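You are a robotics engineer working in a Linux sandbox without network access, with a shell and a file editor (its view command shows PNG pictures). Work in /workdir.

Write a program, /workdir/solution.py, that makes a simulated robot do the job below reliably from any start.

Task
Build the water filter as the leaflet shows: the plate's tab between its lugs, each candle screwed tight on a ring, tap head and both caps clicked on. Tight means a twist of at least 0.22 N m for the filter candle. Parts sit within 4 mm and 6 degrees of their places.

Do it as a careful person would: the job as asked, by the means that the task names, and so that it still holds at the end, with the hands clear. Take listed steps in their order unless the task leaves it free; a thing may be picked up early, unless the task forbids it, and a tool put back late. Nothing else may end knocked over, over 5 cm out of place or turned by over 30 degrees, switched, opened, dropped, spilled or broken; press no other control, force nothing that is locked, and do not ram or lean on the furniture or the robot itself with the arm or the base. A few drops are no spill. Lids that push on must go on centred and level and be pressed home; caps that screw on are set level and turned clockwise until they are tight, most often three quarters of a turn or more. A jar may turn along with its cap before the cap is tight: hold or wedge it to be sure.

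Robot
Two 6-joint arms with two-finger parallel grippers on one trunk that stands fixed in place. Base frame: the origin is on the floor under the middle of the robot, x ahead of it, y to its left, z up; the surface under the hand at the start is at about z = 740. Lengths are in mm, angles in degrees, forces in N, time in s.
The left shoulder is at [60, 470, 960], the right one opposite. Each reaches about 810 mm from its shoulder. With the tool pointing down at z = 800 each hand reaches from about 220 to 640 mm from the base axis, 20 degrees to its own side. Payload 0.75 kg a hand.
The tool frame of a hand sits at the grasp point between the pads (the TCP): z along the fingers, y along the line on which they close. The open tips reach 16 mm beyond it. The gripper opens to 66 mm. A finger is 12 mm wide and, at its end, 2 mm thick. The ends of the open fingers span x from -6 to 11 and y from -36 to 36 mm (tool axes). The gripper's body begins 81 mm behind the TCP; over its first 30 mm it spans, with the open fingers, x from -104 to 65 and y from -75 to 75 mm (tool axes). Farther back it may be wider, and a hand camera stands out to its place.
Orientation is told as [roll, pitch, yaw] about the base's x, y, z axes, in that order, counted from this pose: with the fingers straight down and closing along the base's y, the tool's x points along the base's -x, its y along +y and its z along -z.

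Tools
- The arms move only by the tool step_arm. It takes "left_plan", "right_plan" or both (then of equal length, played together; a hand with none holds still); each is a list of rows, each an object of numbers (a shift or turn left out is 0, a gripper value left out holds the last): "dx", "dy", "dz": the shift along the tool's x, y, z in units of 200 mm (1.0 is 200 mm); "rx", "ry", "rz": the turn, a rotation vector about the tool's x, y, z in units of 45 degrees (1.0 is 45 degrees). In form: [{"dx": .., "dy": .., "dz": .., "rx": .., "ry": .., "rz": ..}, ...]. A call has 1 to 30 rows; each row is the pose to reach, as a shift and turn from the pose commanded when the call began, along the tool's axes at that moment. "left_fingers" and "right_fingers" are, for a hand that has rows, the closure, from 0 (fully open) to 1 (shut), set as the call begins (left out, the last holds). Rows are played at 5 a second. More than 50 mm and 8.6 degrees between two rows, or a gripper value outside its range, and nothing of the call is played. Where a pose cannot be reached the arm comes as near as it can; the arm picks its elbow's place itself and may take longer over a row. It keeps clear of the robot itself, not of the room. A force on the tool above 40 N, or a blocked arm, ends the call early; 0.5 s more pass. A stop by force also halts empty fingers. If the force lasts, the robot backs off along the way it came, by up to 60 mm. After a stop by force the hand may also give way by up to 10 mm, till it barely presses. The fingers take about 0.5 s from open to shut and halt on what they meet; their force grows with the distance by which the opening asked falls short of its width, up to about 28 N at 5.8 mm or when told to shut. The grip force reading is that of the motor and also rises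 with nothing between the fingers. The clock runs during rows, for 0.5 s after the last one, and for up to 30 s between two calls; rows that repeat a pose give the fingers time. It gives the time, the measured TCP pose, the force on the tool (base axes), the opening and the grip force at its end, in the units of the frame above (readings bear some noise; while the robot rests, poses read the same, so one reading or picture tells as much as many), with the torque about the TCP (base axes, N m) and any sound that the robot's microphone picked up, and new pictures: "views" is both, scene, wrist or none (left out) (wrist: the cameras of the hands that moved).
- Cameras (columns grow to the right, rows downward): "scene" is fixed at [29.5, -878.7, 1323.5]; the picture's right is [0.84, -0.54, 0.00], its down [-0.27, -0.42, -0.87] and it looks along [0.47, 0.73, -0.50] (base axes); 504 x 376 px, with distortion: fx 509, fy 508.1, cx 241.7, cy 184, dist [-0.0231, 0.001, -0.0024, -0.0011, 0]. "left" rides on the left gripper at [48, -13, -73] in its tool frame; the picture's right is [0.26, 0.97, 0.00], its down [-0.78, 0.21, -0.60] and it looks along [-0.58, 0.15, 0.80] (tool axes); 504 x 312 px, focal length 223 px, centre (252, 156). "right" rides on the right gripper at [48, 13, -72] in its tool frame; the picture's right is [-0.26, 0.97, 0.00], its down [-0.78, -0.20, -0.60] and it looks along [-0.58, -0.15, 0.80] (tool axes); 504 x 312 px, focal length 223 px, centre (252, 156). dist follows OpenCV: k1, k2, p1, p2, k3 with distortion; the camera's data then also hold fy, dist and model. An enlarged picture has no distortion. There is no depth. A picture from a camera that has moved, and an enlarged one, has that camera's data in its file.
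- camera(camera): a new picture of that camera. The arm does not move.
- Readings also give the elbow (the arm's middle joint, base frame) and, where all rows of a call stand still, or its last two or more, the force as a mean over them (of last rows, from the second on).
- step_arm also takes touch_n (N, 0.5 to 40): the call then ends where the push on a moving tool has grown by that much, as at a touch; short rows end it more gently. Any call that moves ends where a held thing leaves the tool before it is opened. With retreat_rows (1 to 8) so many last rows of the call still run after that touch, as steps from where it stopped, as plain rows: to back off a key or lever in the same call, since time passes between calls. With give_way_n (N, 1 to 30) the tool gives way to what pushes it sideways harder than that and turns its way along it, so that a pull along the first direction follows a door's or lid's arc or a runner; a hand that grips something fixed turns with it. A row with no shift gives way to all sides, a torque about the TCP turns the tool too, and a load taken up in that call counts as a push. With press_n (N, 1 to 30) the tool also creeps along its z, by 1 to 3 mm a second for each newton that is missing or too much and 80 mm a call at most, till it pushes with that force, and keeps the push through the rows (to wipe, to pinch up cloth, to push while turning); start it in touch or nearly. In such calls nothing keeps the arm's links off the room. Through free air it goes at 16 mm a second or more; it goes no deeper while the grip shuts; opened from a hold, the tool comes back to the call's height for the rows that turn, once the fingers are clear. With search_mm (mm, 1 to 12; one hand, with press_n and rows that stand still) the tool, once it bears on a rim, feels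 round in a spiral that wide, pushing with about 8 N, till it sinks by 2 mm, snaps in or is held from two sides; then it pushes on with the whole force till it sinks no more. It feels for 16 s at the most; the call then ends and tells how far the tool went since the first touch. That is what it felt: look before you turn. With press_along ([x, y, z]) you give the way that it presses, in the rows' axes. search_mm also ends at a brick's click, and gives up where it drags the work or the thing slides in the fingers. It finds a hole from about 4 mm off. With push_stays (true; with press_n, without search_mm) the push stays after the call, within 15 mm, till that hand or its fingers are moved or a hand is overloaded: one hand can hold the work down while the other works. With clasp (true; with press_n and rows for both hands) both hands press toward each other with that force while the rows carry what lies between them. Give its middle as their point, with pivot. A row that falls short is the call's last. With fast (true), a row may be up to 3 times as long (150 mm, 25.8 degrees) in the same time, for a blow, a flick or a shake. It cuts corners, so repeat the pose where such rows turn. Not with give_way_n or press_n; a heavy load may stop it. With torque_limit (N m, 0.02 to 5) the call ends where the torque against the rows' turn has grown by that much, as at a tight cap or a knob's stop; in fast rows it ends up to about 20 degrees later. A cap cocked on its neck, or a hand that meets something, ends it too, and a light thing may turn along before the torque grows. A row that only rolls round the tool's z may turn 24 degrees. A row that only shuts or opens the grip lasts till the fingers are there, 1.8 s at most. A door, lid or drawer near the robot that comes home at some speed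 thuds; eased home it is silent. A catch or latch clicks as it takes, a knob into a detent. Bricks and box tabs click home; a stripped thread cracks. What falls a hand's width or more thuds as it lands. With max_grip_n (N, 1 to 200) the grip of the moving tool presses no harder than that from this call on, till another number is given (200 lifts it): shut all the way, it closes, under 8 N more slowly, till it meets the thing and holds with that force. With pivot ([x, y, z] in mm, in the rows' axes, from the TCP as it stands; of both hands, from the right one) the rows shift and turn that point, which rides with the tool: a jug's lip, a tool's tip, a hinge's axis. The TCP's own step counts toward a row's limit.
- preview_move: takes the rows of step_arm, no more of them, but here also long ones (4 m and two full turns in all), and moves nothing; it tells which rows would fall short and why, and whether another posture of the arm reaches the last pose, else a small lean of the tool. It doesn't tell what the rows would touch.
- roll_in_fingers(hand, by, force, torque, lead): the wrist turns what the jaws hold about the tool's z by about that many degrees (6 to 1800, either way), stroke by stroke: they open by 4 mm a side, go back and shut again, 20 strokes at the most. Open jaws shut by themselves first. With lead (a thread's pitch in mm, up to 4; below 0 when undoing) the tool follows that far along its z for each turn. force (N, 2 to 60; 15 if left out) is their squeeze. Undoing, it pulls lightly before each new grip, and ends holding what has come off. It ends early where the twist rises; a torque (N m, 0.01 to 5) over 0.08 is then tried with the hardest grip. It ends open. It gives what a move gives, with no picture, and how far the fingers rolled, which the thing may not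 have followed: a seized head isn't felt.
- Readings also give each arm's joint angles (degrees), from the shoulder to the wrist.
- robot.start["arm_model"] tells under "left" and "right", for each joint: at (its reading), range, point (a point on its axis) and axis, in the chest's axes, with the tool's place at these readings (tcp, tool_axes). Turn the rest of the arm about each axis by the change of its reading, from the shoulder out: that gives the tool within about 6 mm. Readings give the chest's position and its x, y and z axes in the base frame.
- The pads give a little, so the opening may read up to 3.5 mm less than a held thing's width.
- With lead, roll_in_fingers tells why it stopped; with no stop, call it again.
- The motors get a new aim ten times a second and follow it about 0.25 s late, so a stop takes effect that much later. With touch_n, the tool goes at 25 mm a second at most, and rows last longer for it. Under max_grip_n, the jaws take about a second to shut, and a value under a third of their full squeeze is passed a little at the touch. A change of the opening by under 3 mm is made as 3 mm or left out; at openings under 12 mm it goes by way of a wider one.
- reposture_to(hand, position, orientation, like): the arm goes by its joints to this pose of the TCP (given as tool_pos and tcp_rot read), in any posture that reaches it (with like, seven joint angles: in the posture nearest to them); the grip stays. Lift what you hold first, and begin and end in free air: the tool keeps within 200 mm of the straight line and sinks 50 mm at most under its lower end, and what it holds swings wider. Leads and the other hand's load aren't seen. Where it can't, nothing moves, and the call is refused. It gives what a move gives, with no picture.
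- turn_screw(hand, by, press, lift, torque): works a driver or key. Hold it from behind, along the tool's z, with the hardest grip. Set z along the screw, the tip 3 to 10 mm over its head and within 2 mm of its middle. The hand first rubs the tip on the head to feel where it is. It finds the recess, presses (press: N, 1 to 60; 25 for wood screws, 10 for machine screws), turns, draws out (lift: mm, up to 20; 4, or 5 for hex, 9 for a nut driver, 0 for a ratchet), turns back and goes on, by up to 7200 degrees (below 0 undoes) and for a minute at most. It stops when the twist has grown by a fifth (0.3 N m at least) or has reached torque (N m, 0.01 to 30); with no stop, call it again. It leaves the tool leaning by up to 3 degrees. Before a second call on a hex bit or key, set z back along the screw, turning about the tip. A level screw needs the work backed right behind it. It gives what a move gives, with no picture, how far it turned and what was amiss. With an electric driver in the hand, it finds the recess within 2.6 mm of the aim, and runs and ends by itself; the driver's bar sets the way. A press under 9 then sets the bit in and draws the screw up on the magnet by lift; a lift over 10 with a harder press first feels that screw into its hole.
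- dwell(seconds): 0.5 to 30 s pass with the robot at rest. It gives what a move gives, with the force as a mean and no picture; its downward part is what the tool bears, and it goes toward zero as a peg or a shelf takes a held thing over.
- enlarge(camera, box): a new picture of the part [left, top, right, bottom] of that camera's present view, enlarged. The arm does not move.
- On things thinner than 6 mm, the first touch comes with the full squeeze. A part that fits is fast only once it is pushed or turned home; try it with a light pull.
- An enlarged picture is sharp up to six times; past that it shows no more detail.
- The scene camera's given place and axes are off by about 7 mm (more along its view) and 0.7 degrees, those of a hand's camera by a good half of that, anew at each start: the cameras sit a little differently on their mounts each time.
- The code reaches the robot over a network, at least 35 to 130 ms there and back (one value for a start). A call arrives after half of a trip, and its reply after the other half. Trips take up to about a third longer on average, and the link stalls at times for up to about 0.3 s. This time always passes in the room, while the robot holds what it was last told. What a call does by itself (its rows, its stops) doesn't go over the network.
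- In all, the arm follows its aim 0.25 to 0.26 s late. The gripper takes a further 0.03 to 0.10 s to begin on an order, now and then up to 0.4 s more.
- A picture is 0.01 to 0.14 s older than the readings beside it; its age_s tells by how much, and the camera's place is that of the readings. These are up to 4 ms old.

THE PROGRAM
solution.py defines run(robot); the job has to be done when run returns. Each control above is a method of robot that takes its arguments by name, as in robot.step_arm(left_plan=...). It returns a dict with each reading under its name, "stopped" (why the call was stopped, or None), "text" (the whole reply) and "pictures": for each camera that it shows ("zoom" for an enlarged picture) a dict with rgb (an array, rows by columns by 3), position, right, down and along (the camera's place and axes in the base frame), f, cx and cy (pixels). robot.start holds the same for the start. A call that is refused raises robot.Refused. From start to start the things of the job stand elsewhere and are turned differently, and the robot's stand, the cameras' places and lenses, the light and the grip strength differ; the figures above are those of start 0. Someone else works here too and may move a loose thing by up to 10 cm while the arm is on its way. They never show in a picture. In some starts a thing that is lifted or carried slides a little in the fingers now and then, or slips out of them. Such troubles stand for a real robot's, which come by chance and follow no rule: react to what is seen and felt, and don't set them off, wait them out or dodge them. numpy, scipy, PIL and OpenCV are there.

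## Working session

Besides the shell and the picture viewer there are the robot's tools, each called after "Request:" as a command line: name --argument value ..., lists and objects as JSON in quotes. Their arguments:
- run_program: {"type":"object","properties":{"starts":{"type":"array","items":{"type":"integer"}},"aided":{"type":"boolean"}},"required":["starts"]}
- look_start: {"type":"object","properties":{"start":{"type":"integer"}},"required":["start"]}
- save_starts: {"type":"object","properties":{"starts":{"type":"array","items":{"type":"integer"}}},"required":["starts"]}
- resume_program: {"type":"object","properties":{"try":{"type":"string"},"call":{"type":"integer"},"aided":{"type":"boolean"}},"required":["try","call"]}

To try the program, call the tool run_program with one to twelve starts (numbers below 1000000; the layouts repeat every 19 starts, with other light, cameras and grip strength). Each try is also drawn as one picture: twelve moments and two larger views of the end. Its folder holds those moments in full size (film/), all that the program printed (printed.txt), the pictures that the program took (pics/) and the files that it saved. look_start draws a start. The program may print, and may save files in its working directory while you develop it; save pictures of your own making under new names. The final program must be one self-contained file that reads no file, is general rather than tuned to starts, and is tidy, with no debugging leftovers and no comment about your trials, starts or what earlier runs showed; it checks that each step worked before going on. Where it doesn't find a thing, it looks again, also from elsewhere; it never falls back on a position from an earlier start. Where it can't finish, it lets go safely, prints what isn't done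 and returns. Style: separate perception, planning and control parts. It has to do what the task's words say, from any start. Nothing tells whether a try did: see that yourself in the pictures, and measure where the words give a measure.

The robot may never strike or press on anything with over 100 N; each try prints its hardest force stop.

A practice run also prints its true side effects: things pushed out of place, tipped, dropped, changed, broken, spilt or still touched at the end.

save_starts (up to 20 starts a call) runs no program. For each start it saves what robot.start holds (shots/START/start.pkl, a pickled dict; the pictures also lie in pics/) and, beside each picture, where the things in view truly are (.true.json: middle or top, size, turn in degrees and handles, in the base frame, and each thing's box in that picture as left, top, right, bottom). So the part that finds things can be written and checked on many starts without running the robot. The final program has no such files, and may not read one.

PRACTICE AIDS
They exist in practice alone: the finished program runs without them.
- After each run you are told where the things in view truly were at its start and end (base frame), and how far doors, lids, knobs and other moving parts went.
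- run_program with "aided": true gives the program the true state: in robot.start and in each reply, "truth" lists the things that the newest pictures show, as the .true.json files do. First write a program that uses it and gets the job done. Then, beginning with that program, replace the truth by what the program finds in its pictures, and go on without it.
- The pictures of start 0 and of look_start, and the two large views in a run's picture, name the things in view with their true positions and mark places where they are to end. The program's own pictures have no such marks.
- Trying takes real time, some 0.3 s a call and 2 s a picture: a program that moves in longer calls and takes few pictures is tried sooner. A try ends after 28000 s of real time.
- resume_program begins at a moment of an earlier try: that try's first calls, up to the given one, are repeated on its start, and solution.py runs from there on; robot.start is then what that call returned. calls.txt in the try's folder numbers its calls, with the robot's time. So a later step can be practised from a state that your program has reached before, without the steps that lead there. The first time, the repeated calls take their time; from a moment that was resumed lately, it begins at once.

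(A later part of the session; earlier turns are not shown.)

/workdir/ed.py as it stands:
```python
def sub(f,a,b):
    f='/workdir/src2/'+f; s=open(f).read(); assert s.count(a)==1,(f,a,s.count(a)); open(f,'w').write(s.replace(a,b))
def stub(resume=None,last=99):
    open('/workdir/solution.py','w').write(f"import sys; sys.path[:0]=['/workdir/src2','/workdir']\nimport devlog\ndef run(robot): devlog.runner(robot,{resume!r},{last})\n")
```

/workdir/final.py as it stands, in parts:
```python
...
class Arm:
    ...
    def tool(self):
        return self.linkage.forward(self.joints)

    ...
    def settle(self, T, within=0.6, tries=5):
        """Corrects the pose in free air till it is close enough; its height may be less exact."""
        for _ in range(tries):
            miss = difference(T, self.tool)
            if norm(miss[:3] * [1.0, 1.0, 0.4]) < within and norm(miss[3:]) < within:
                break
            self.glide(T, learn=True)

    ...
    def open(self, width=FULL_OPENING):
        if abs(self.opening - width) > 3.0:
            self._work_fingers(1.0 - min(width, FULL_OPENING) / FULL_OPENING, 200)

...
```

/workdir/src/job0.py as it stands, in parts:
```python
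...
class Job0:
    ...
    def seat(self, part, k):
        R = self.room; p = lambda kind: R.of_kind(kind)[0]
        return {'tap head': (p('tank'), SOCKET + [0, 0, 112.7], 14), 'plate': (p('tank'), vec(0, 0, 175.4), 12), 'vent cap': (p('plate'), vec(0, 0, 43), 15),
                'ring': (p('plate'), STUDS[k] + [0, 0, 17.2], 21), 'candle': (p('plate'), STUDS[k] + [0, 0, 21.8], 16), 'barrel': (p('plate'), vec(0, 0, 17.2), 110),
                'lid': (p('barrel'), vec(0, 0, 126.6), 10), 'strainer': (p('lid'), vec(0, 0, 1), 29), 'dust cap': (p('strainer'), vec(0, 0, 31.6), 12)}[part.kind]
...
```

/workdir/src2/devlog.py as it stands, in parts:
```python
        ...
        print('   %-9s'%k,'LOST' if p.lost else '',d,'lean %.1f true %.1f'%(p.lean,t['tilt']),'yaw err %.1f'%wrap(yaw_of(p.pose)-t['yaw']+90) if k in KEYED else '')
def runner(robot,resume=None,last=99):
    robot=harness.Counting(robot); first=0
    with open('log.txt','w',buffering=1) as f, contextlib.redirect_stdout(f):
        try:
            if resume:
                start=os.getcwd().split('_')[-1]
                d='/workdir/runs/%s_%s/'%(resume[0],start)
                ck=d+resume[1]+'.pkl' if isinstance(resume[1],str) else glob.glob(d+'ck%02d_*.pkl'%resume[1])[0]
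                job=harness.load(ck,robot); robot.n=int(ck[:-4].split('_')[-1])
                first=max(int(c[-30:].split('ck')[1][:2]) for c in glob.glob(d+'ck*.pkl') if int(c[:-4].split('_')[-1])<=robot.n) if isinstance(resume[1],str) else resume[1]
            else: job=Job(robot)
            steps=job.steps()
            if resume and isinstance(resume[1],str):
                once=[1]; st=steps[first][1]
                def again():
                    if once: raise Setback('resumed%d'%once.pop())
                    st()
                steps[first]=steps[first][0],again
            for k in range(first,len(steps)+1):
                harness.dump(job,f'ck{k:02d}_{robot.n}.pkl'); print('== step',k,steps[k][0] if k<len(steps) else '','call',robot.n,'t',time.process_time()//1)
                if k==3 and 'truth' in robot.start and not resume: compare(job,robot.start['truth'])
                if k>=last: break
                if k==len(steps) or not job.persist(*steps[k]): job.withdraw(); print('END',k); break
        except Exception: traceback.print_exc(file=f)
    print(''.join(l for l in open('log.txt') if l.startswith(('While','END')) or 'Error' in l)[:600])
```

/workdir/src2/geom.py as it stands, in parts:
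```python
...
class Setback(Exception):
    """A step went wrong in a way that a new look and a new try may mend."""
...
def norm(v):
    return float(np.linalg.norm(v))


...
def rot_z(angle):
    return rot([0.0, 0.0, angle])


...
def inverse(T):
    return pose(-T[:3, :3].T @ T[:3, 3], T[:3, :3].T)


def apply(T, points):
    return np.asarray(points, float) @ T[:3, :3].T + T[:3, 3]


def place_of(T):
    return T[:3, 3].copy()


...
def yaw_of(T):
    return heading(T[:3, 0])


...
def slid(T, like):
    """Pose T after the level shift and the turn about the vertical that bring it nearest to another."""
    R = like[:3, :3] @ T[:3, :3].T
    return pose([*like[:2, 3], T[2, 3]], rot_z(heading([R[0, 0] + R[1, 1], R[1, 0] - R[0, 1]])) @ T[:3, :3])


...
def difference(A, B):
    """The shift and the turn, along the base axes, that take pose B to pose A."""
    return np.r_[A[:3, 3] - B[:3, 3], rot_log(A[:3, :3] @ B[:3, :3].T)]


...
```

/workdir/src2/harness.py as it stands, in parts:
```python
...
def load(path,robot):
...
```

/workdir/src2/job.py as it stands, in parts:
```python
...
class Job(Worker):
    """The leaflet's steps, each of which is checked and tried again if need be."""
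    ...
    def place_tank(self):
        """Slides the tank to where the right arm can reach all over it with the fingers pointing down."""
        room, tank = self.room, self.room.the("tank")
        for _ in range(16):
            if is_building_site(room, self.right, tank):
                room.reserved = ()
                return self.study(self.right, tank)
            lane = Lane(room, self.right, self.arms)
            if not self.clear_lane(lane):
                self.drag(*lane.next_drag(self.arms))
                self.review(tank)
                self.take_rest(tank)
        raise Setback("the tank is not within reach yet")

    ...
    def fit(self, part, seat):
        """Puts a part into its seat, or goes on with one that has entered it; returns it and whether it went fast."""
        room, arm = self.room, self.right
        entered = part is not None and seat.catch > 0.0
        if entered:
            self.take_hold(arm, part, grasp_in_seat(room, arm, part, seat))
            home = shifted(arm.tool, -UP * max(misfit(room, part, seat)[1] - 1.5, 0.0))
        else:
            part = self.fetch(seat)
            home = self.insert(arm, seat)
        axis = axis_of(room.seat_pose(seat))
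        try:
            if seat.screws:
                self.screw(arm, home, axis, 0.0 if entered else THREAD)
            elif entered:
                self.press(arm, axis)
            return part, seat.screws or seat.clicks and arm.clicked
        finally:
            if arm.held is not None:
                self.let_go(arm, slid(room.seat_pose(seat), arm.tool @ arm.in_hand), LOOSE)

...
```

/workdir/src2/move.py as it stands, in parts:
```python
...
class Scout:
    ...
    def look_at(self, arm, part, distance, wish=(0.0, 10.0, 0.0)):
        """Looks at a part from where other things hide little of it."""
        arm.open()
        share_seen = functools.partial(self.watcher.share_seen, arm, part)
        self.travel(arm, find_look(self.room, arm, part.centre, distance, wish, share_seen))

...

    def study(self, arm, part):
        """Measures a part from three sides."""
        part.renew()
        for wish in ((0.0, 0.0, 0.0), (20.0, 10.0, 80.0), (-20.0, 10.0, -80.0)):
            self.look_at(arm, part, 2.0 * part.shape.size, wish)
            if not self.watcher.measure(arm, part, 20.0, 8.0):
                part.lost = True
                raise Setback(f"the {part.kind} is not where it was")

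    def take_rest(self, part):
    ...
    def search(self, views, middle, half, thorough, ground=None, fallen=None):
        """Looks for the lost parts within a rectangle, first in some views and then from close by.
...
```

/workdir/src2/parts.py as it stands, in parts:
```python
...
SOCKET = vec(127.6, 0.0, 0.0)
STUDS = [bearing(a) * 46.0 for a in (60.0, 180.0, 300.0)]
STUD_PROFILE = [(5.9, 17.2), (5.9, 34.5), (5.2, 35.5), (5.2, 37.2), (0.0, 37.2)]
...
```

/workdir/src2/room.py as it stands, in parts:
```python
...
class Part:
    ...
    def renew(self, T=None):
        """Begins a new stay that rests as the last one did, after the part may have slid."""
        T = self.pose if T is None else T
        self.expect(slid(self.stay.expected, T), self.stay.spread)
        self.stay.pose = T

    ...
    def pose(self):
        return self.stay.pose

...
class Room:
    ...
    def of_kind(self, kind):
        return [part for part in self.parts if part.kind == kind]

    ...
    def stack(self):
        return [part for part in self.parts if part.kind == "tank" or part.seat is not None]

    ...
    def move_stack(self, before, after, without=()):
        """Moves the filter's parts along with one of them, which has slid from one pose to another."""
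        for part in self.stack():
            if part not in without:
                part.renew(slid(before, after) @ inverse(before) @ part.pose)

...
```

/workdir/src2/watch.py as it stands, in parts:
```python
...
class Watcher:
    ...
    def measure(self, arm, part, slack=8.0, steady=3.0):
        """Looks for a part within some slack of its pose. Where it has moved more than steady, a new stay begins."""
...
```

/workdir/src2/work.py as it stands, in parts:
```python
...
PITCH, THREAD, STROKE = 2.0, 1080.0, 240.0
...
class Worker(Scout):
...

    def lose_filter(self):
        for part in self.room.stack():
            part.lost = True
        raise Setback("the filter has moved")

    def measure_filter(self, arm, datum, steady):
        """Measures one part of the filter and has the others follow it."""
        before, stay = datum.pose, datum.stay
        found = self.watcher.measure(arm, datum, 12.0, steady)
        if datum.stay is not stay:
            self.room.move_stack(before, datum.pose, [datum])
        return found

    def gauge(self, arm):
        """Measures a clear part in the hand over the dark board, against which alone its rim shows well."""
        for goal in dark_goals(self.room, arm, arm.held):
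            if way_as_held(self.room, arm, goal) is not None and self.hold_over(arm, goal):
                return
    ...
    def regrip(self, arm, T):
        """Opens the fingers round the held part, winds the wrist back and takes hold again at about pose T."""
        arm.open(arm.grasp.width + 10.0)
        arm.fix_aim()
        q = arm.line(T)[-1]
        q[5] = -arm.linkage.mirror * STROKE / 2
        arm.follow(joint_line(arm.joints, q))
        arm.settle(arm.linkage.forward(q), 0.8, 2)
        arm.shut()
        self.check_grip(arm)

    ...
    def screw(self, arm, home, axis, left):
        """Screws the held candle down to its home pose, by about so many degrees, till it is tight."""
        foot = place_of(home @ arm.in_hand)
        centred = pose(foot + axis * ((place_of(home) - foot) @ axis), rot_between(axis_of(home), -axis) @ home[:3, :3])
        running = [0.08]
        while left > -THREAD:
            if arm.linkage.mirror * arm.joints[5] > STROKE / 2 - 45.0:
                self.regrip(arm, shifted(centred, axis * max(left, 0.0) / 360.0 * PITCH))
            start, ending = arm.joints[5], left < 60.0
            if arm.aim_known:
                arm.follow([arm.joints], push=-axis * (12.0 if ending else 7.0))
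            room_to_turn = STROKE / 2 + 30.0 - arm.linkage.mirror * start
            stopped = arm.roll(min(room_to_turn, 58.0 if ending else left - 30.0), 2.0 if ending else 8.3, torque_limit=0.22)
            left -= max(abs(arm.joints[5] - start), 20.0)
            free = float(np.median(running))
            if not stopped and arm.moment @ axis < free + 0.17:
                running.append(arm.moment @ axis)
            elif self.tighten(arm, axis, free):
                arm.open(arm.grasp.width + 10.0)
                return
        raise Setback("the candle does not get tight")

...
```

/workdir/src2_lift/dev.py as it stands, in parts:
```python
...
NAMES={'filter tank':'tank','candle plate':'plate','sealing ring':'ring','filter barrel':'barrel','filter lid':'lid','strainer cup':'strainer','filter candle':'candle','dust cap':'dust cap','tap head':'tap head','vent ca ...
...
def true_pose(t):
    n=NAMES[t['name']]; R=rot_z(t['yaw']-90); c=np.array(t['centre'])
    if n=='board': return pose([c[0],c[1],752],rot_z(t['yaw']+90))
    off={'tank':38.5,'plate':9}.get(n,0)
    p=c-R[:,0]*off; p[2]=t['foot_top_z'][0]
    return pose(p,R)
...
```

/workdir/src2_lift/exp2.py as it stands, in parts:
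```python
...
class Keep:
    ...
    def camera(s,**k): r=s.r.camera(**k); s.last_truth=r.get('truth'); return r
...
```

```bash
cd /workdir && cat runs/054_start56/printed.txt | cut -c1-300 | head; cat > offs.py <<'E'
"""offs.py RUN... : believed offsets from the carrier (from the log) and summed from the tank axis"""
import sys,glob,re,numpy as np
sys.path[:0]=['/workdir/src2','/workdir']
from job import *
import harness
for r in sys.argv[1:]:
  for d in sorted(glob.glob(f'runs/{r}_start*')):
    ck=glob.glob(d+'/ck17_*.pkl')
    if not ck: continue
    last={}
    for l in open(d+'/log.txt'):
        m=re.search(r"SEATED', '([a-z ]+)', True, \w+, '\[(\S+) (\S+) (\S+) lean (\S+) yaw (\S+)\]",l)
        if m: last[m[1]]=[float(x) for x in m.groups()[1:]]
    print(d[-7:],' '.join('%s(%.1f %.1f)'%(k[:4],*last[k][:2]) for k in ('plate','barrel','lid','strainer') if k in last))
E
python3 offs.py 054 051
```

```text
END 17

start41 plat(0.4 0.4) barr(0.5 -1.4) lid(0.1 -0.1) stra(0.1 -0.6)
start42 plat(0.2 -0.1) barr(-1.2 -0.2) lid(-0.4 0.1) stra(-0.3 0.0)
start43 plat(0.5 -0.4) barr(-0.5 0.6) lid(-0.3 0.7) stra(1.2 0.7)
start46 plat(0.1 -0.1) barr(-0.6 0.4) lid(-1.3 0.3) stra(-0.3 0.9)
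start47 plat(-0.4 -1.6) barr(0.0 1.3) lid(-0.1 0.3) stra(-0.3 0.3)
start49 plat(-0.9 0.3) barr(-0.2 0.3) lid(-0.2 0.1) stra(-0.9 -0.2)
start50 plat(0.8 0.4) barr(0.2 0.2) lid(0.1 -1.8) stra(0.4 0.7)
start55 plat(-1.3 -1.6) barr(-0.8 -0.1) lid(-0.5 0.0) stra(-0.5 0.6)
start56 plat(-2.1 -1.5) barr(-1.5 -1.0) lid(-0.7 0.4) stra(0.0 1.2)
start57 plat(0.7 0.3) barr(-0.1 0.5) lid(-0.5 0.9) stra(-0.4 0.4)
start58 plat(-0.0 -0.8) barr(-0.7 -0.7) lid(0.4 -0.6) stra(-1.0 -0.3)
start64 plat(0.5 0.9) barr(-0.7 0.7) lid(0.3 -0.6) stra(0.9 0.6)
start44 plat(0.4 0.8) barr(-0.1 0.8) lid(0.0 0.3) stra(-0.8 0.7)
start48 plat(0.3 -0.6) barr(0.2 -0.5) lid(-1.0 -1.2) stra(-1.1 0.7)
start51 plat(-0.3 0.2) barr(0.5 0.5) lid(-1.0 0.7) stra(-0.3 0.2)
start52 plat(0.4 0.1) barr(0.2 0.0) lid(1.1 1.7) stra(-0.5 0.4)
start53 plat(0.1 -2.1) barr(0.1 0.3) lid(-2.0 -0.3) stra(-0.3 -0.1)
start54 plat(-0.9 -1.5) barr(-0.6 -0.4) lid(-1.8 0.6) stra(-0.9 0.8)
start59 plat(0.8 -1.9) barr(-1.6 0.0) lid(0.6 0.3) stra(-1.7 0.0)
```

View /workdir/start0/pics/000_scene.png

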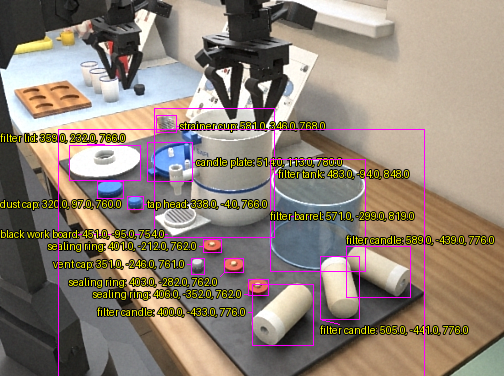

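```bash
cd /workdir && ls shots/0 shots/0/pics; python3 -c "
import json,glob
j=json.load(open(glob.glob('shots/0/pics/*scene*.true.json')[0])); print(type(j), list(j)[:10]); 
for k,v in j.items(): print(k, str(v)[:700])"
```

```text
shots/0:
pics
start.pkl

shots/0/pics:
000_left.json
000_left.png
000_left.true.json
000_right.json
000_right.png
000_right.true.json
000_scene.json
000_scene.png
000_scene.true.json
<class 'dict'> ['time_s', 'things']
time_s 0.0
things [{'name': 'filter tank', 'centre': [483.0, -94.0, 848.0], 'size': [176.0, 253.0, 193.0], 'yaw': -88.0, 'tilt': 0, 'foot_top_z': [752.0, 945.0], 'box': [154, 108, 274, 237]}, {'name': 'candle plate', 'centre': [514.0, 113.0, 780.0], 'size': [172.0, 190.0, 57.0], 'yaw': -88.0, 'tilt': 0, 'foot_top_z': [752.0, 809.0], 'box': [147, 142, 192, 181]}, {'name': 'sealing ring', 'centre': [401.0, -212.0, 762.0], 'size': [34.0, 34.0, 5.0], 'yaw': -88.0, 'tilt': 0, 'foot_top_z': [760.0, 765.0], 'box': [203, 239, 221, 252]}, {'name': 'sealing ring', 'centre': [403.0, -282.0, 762.0], 'size': [34.0, 34.0, 5.0], 'yaw': -88.0, 'tilt': 0, 'foot_top_z': [760.0, 765.0], 'box': [224, 258, 243, 272]}, {'name': 's
```

```bash
cd /workdir && cat src2/calib.py && grep -n "^def \|^class " src2/geom.py && sed -n '/^def slid/,/^$/p;/^def nudged/,/^$/p;/^def difference/,/^$/p' src2/geom.py
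```

```text
from fing import *

# =============================================================================
# Perception: calibrating the arms while measuring the parts
# =============================================================================

# An arm's errors: six joint offsets, the shift and the tilt of its base, the shift and the turn of its camera.
ERROR_SPREAD = vec(1, 1, 1, 1.5, 2.5, 3.5, 6, 4, 3, 0.6, 0.6, 2.5, 2.5, 5.5, 0.3, 0.3, 0.3)
SHAPE_ERROR = vec(0.45, 0.45, 0.45, 0.15, 0.15, 0.15)
FINGER_ERROR = vec(0.4, 0.4, 0.4, 0.8, 0.8, 0.8)


def weight_of(fit, error):
    return np.linalg.inv(np.linalg.inv(fit.information) + np.diag(error ** 2))


class Stay:
    """A shape's stay at one place: the pose expected there, its sightings and the pose that fits them all."""

    def __init__(self, shape, T, spread):
        self.middle = pose(shape.centre)
        self.pose = self.expected = T
        self.spread, self.sightings = np.array(spread, float), []


class Calibration:
    """One least-squares problem for the errors of both arms and the poses of all that they have seen."""

    def __init__(self, arms):
        self.arms, self.stays = list(arms), []
        self.solve()

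    def add(self, arm, stay, fit):
        if stay not in self.stays:
            self.stays.append(stay)
        stay.sightings.append((arm, arm.joints, arm.linkage.jacobian(arm.joints), fit.seen, weight_of(fit, SHAPE_ERROR)))
        self.solve()

    def forget(self, arm):
        for stay in self.stays:
            stay.sightings = [sighting for sighting in stay.sightings if sighting[0] is not arm]
        self.solve()

    def _terms(self):
        """Each term of the problem: its unknowns, its Jacobian, its weight and its miss."""
        count = len(ERROR_SPREAD)
        own = {arm: k * count + np.arange(count) for k, arm in enumerate(self.arms)}
        for arm in self.arms:
            yield own[arm], np.eye(count), np.diag(ERROR_SPREAD ** -2.0), arm.errors
            if arm.finger_fit is not None:
                seen = arm.mount @ arm.finger_fit.seen
                jacobian = carried(place_of(seen) - place_of(arm.mount)) @ along(arm.mount)
                yield own[arm][-6:], jacobian, weight_of(arm.finger_fit, FINGER_ERROR), difference(seen, pose())
        for k, stay in enumerate(self.stays):
            unknowns = len(self.arms) * count + 6 * k + np.arange(6)
            middle = stay.pose @ stay.middle
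            yield unknowns, np.eye(6), np.diag(stay.spread ** -2.0), difference(middle, stay.expected @ stay.middle)
            for arm, joints, by_joints, in_camera, weight in stay.sightings:
                tool = arm.linkage.forward(joints)
                seen = tool @ arm.mount @ in_camera
                levers = place_of(seen) - [place_of(tool), arm.linkage.shoulder, place_of(tool @ arm.mount)]
                jacobian = np.hstack([carried(levers[0]) @ by_joints, carried(levers[1])[:, :5],
                                      carried(levers[2]) @ along(tool @ arm.mount), -np.eye(6)])
                miss = difference(seen, middle)
                yield np.r_[own[arm], unknowns], jacobian, weight / np.sqrt(1.0 + miss @ weight @ miss / 12.0), miss

    def solve(self, rounds=3):
        first = len(self.arms) * len(ERROR_SPREAD)
        for _ in range(rounds):
            information, pull = np.zeros((first + 6 * len(self.stays),) * 2), np.zeros(first + 6 * len(self.stays))
            for unknowns, jacobian, weight, miss in self._terms():
                information[np.ix_(unknowns, unknowns)] += jacobian.T @ weight @ jacobian
                pull[unknowns] -= jacobian.T @ weight @ miss
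            step = np.linalg.solve(information, pull)
            for arm, change in zip(self.arms, step[:first].reshape(len(self.arms), -1)):
                arm.correct(arm.errors + change)
            for stay, change in zip(self.stays, step[first:].reshape(-1, 6)):
                stay.pose = nudged(stay.pose, change, place_of(stay.pose @ stay.middle))
20:class Setback(Exception):
24:def vec(*values):
28:def unit(v):
33:def norm(v):
37:def wrap(angle):
41:def ramp(values, zero, one):
45:def heading(v):
49:def bearing(angle):
53:def rot(rotation_vector):
57:def rot_x(angle):
61:def rot_y(angle):
65:def rot_z(angle):
69:def rot_log(R):
76:def angle_between(a, b):
80:def rot_between(a, b):
85:def pose(position=(0.0, 0.0, 0.0), R=None):
93:def inverse(T):
97:def apply(T, points):
101:def place_of(T):
105:def axis_of(T):
109:def yaw_of(T):
113:def shifted(T, shift):
117:def turned(T, R, about):
122:def nudged(T, step, about):
127:def slid(T, like):
133:def carried(lever):
140:def along(T):
145:def stiffness_along(T, spread):
150:def difference(A, B):
155:def between(A, B, step, turn):
162:def tool_axes(azimuth, tilt=0.0):
167:def circle(radius, z=0.0, count=24):
def nudged(T, step, about):
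    """Pose T after a shift and a turn about a point, both along the base axes."""
    return shifted(turned(T, rot(step[3:]), about), step[:3])

def slid(T, like):
    """Pose T after the level shift and the turn about the vertical that bring it nearest to another."""
    R = like[:3, :3] @ T[:3, :3].T
    return pose([*like[:2, 3], T[2, 3]], rot_z(heading([R[0, 0] + R[1, 1], R[1, 0] - R[0, 1]])) @ T[:3, :3])

def difference(A, B):
    """The shift and the turn, along the base axes, that take pose B to pose A."""
    return np.r_[A[:3, 3] - B[:3, 3], rot_log(A[:3, :3] @ B[:3, :3].T)]
```

```bash
cd /workdir && cp -r src2 /workdir/bak_1315 && cat > /tmp/e10.py <<'E'
from ed import *
sub('parts.py','for a in (60.0, 180.0, 300.0)]','for a in (60.0, 300.0, 180.0)]')
sub('move.py','''    def study(self, arm, part):
        """Measures a part from three sides."""
        part.renew()
        for wish in ((0.0, 0.0, 0.0), (20.0, 10.0, 80.0), (-20.0, 10.0, -80.0)):
            self.look_at(arm, part, 2.0 * part.shape.size, wish)
            if not self.watcher.measure(arm, part, 20.0, 8.0):
                part.lost = True
                raise Setback(f"the {part.kind} is not where it was")
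''','''    def lose_filter(self):
        for part in self.room.stack():
            part.lost = True
        raise Setback("the filter has moved")

    def study_filter(self):
        """Measures the tank from three sides, and apart from it the plate, if that is on."""
        tank, datum = self.room.the("tank"), self.room.datum()
        before, parts = datum.pose, list(dict.fromkeys([datum, tank]))
        for part in parts:
            part.renew()
        for wish in ((0.0, 0.0, 0.0), (20.0, 10.0, 80.0), (-20.0, 10.0, -80.0)):
            self.look_at(self.right, tank, 2.0 * tank.shape.size, wish)
            if not any([self.watcher.measure(self.right, part, 14.0, 8.0) for part in parts]):
                self.lose_filter()
        self.room.move_stack(before, datum.pose, parts)
''')
sub('work.py','''    def lose_filter(self):
        for part in self.room.stack():
            part.lost = True
        raise Setback("the filter has moved")

''','')
sub('job.py','return self.study(self.right, tank)','return self.study_filter()')
sub('job.py','''        entered = part is not None and seat.catch > 0.0
''','''        entered = part is not None and seat.catch > 0.0
        if seat.screws:
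            self.study_filter()
''')
sub('work.py','''                arm.open(arm.grasp.width + 10.0)
                return
        raise Setback("the candle does not get tight")
''','''                return self.centre_plate(arm, centred)
        raise Setback("the candle does not get tight")

    def centre_plate(self, arm, centred):
        """Tightening pushes the plate aside in the tank; this draws it back by the candle, and opens the fingers."""
        plate = self.room.the("plate").pose
        drift = apply(slid(plate, self.room.the("tank").pose) @ inverse(plate), place_of(centred)) - place_of(centred)
        place = place_of(centred) + drift * (norm(drift) < 5.0)
        with contextlib.suppress(Setback):
            arm.settle(pose([*place[:2], arm.tool[2, 3]], rot_z(2.0) @ slid(centred, arm.tool)[:3, :3]), 0.5, 4)
        arm.open(arm.grasp.width + 10.0)
''')
sub('devlog.py','''def runner(''','''def offsets(job):
    T=job.right.robot._r.camera(camera='scene').get('truth',[])
    T={(t['name'],tuple(t['centre'])):t for t in T}.values()
    tank=[true_pose(t) for t in T if t['name']=='filter tank']
    if not tank: return
    out=[]
    for t in T:
        k=NAMES.get(t['name'])
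        if k in ('plate','barrel','lid','strainer','candle') and t['centre'][2]>900:
            X=inverse(tank[0])@true_pose(t); d=X[:2,3]
            if k=='candle': d=min((d-s[:2] for s in STUDS),key=norm)
            out.append('%s(%.1f %.1f%s)'%(k[:4],*d,' y%.0f'%yaw_of(X) if k=='plate' else ''))
    B=inverse(job.room.the('tank').pose)@job.room.the('plate').pose
    print('OFFS',*out,'| believed plate (%.1f %.1f y%.1f)'%(*B[:2,3],yaw_of(B)))
_cp=Job.centre_plate
def cp(s,arm,centred):
    print('   before centring',difference(arm.tool,centred)[:3]); offsets(s); _cp(s,arm,centred); print('   after',difference(arm.tool,centred)[:3]); offsets(s)
def runner(''')
E
PYTHONPATH=/workdir python3 /tmp/e10.py; sed -i "s/T=job.right.robot._r.camera(camera='scene')/T=job.right.robot.camera(camera='scene')/; s/^def runner(/Job.centre_plate=cp\ndef runner(/" src2/devlog.py; sed -i "s/                if k>=last: break/                if k in (6,10,13,17): offsets(job)\n                if k>=last: break/" src2/devlog.py; grep -n "true_pose" -A3 src2/dev.py | head -3; sed -i "s/'tank':38.5,'plate':9/'tank':37.9,'plate':8.85/" src2/dev.py; ls runs/054_start{47,64,55}/ck10*; python3 -c "
from ed import *
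stub(('054',10),99)"
```

```text
8:def true_pose(t):
9-    n=NAMES[t['name']]; R=rot_z(t['yaw']-90); c=np.array(t['centre'])
10-    if n=='board': return pose([c[0],c[1],752],rot_z(t['yaw']+90))
runs/054_start47/ck10_640.pkl
runs/054_start55/ck10_667.pkl
runs/054_start64/ck10_670.pkl
```

Request:
resume_program --try "054_start47" --call 640 --aided true

```text
start 47: the program ran to its end; ended at 2047 s after 550 calls; force stops 0; side effects: none; picture: runs/055_start47/film.png
truly, at the start (base frame, mm): filter tank middle [482.0, 33.0, 848.0], turned -87.0 degrees; candle plate middle [511.0, 240.0, 780.0], turned -87.0 degrees; sealing ring middle [401.0, -86.0, 762.0], turned -87.0 degrees; sealing ring middle [405.0, -156.0, 762.0], turned -87.0 degrees; sealing ring middle [408.0, -226.0, 762.0], turned -87.0 degrees; filter barrel middle [600.0, -166.0, 819.0], turned 170.0 degrees; filter lid middle [354.0, 357.0, 766.0], turned -87.0 degrees; strainer cup middle [506.0, 441.0, 773.0], turned -44.0 degrees; filter candle middle [571.0, -348.0, 776.0], turned 90.0 degrees; filter candle middle [494.0, -337.0, 803.0], turned -87.0 degrees; filter candle middle [399.0, -342.0, 803.0], turned -87.0 degrees; dust cap middle [326.0, 210.0, 760.0], turned -87.0 degrees; tap head middle [336.0, 120.0, 766.0], turned -87.0 degrees; vent cap middle [333.0, -125.0, 761.0], turned -87.0 degrees; black work board middle [450.0, 31.0, 754.0], turned -87.0 degrees
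truly, at the end (base frame, mm): filter tank middle [404.0, -546.0, 836.0], turned -160.0 degrees; candle plate middle [414.0, -574.0, 944.0], turned -159.0 degrees; filter barrel middle [418.0, -583.0, 1000.0], turned -110.0 degrees; filter lid middle [417.0, -583.0, 1074.0], turned 154.0 degrees; strainer cup middle [416.0, -582.0, 1082.0], turned -173.0 degrees; filter candle middle [372.0, -574.0, 989.0], turned -62.0 degrees; filter candle middle [434.0, -625.0, 989.0], turned -119.0 degrees; filter candle middle [447.0, -546.0, 989.0], turned -118.0 degrees; dust cap middle [416.0, -582.0, 1101.0], turned -175.0 degrees; tap head middle [374.0, -462.0, 868.0], turned 158.0 degrees; vent cap middle [417.0, -582.0, 971.0], turned -141.0 degrees
END 17
```

Request:
resume_program --try "054_start55" --call 667 --aided true

```text
start 55: the program ran to its end; ended at 2042 s after 525 calls; force stops 0; side effects: none; picture: runs/056_start55/film.png
truly, at the start (base frame, mm): filter tank middle [475.0, 38.0, 848.0], turned -88.0 degrees; candle plate middle [506.0, 245.0, 780.0], turned -88.0 degrees; sealing ring middle [394.0, -80.0, 762.0], turned -88.0 degrees; sealing ring middle [396.0, -150.0, 762.0], turned -88.0 degrees; sealing ring middle [399.0, -220.0, 762.0], turned -88.0 degrees; filter barrel middle [584.0, -168.0, 819.0], turned -21.0 degrees; filter lid middle [350.0, 363.0, 766.0], turned -88.0 degrees; strainer cup middle [591.0, 457.0, 773.0], turned 74.0 degrees; filter candle middle [579.0, -327.0, 803.0], turned -88.0 degrees; filter candle middle [481.0, -351.0, 776.0], turned -21.0 degrees; filter candle middle [389.0, -335.0, 803.0], turned -88.0 degrees; dust cap middle [321.0, 217.0, 760.0], turned -88.0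 degrees; tap head middle [330.0, 127.0, 766.0], turned -88.0 degrees; vent cap middle [325.0, -118.0, 761.0], turned -88.0 degrees; black work board middle [444.0, 37.0, 754.0], turned -88.0 degrees
truly, at the end (base frame, mm): filter tank middle [397.0, -546.0, 836.0], turned -159.0 degrees; candle plate middle [406.0, -573.0, 944.0], turned -159.0 degrees; filter barrel middle [409.0, -581.0, 1000.0], turned -25.0 degrees; filter lid middle [410.0, -581.0, 1074.0], turned 146.0 degrees; strainer cup middle [409.0, -581.0, 1082.0], turned -70.0 degrees; filter candle middle [438.0, -546.0, 989.0], turned -118.0 degrees; filter candle middle [426.0, -624.0, 989.0], turned 35.0 degrees; filter candle middle [364.0, -575.0, 989.0], turned -134.0 degrees; dust cap middle [409.0, -581.0, 1101.0], turned 174.0 degrees; tap head middle [365.0, -462.0, 868.0], turned 118.0 degrees; vent cap middle [410.0, -582.0, 971.0], turned -50.0 degrees
END 17
```

```bash
cd /workdir && for r in runs/055_* runs/056_*; do echo $r; grep "OFFS\|centring\|   after\|While" $r/log.txt | cut -c1-170; done
```

```text
runs/055_start47
OFFS plat(2.2 -1.5 y1) | believed plate (-0.2 -1.5 y-0.1)
   before centring [-0.6  0.5  0.3]
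OFFS plat(-0.7 -0.3 y-0) cand(0.1 0.2) | believed plate (1.8 -1.1 y0.8)
   after [-0.  -1.3  0.9]
OFFS plat(-0.7 -0.6 y2) cand(-2.1 -0.1) | believed plate (1.8 -1.1 y0.8)
   before centring [-0.3 -0.1  1. ]
OFFS plat(0.6 0.4 y-1) cand(1.4 0.8) cand(0.3 0.5) | believed plate (0.4 -1.2 y1.4)
   after [ 0.  -2.1  2.1]
OFFS plat(-1.9 -1.1 y1) cand(-3.0 0.2) cand(-1.0 -0.2) | believed plate (0.4 -1.2 y1.4)
   before centring [-0.  -1.8 -0.1]
OFFS plat(-2.3 -1.2 y-1) cand(-2.1 -1.7) cand(-2.5 -0.5) cand(-3.3 -1.4) | believed plate (-1.2 -0.8 y1.1)
   after [-1.6  0.7  0.8]
OFFS plat(-0.7 0.0 y1) cand(-0.5 -0.2) cand(-0.6 -1.2) cand(0.2 -0.6) | believed plate (-1.2 -0.8 y1.1)
OFFS plat(-0.7 0.0 y1) cand(-0.5 -0.2) cand(-0.6 -1.2) cand(0.2 -0.6) | believed plate (-1.2 -0.8 y1.1)
OFFS plat(-0.7 0.0 y1) barr(-1.7 -0.5) lid(-1.3 0.4) stra(-0.0 1.0) cand(-0.5 -0.2) cand(-0.6 -1.2) cand(0.2 -0.6) | believed plate (-0.4 0.5 y1.0)
runs/056_start55
OFFS plat(-2.9 -0.2 y1) | believed plate (-0.9 -1.7 y0.8)
   before centring [-1.2  1.1  0.2]
OFFS plat(-2.0 -0.4 y0) cand(-1.7 -0.8) | believed plate (-2.0 -0.7 y0.9)
   after [-1.5  2.4  1.5]
OFFS plat(-0.1 -1.4 y2) cand(-1.7 -0.8) | believed plate (-2.0 -0.7 y0.9)
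   before centring [-1.1  0.1 -0.5]
OFFS plat(0.9 -1.4 y0) cand(1.1 -0.9) cand(1.1 -1.8) | believed plate (-0.2 -1.7 y1.3)
   after [-0.1 -1.5  1. ]
OFFS plat(-1.4 -2.0 y2) cand(0.2 -0.6) cand(-1.7 -0.8) | believed plate (-0.2 -1.7 y1.3)
   before centring [-0.5 -1.2 -0.9]
OFFS plat(-1.4 -1.9 y1) cand(-0.9 -2.1) cand(-2.1 -1.7) | believed plate (-1.1 -1.7 y1.3)
   after [-3.2  0.  -0.2]
OFFS plat(0.6 1.3 y-0) cand(0.2 1.6) cand(0.7 0.9) cand(-0.3 1.4) | believed plate (-1.1 -1.7 y1.3)
OFFS plat(0.6 1.3 y-0) cand(0.2 1.6) cand(0.7 0.9) cand(-0.3 1.4) | believed plate (-1.0 -1.7 y1.3)
OFFS plat(0.6 1.3 y-0) barr(0.9 1.3) lid(0.6 0.4) stra(0.9 1.3) cand(0.7 0.9) cand(-0.3 1.4) | believed plate (0.6 0.4 y1.3)
```

```bash
cd /workdir && cat > /tmp/e11.py <<'E'
from ed import *
sub('job.py','''        if seat.screws:
            self.study_filter()
''','''        last_candle = seat.screws and sum(not candle.seat for candle in room.of_kind("candle")) == 1
        if last_candle:
            self.study_filter()
''')
sub('job.py','''                self.screw(arm, home, axis, 0.0 if entered else THREAD)
''','''                centred = self.screw(arm, home, axis, 0.0 if entered else THREAD)
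                if last_candle:
                    self.centre_plate(arm, centred)
                arm.open(arm.grasp.width + 10.0)
''')
sub('work.py','return self.centre_plate(arm, centred)','return centred')
sub('work.py','''"""Screws the held candle down to its home pose, by about so many degrees, till it is tight."""''','''"""Screws the held candle down by about so many degrees, till it is tight; returns the home pose on its axis."""''')
sub('work.py','this draws it back by the candle, and opens the fingers."""','this draws it back by the held candle."""')
sub('work.py','''        place = place_of(centred) + drift * (norm(drift) < 5.0)
''','''        place = place_of(centred) + 0.7 * drift * (norm(drift) < 5.0)
''')
sub('work.py','''rot_z(2.0) @ slid(centred, arm.tool)[:3, :3]), 0.5, 4)
        arm.open(arm.grasp.width + 10.0)
''','''rot_z(0.8) @ slid(centred, arm.tool)[:3, :3]), 0.75, 3)
''')
E
PYTHONPATH=/workdir python3 /tmp/e11.py; python3 -c "
from ed import *
stub(None,99)"
```

```text
(no output)
```

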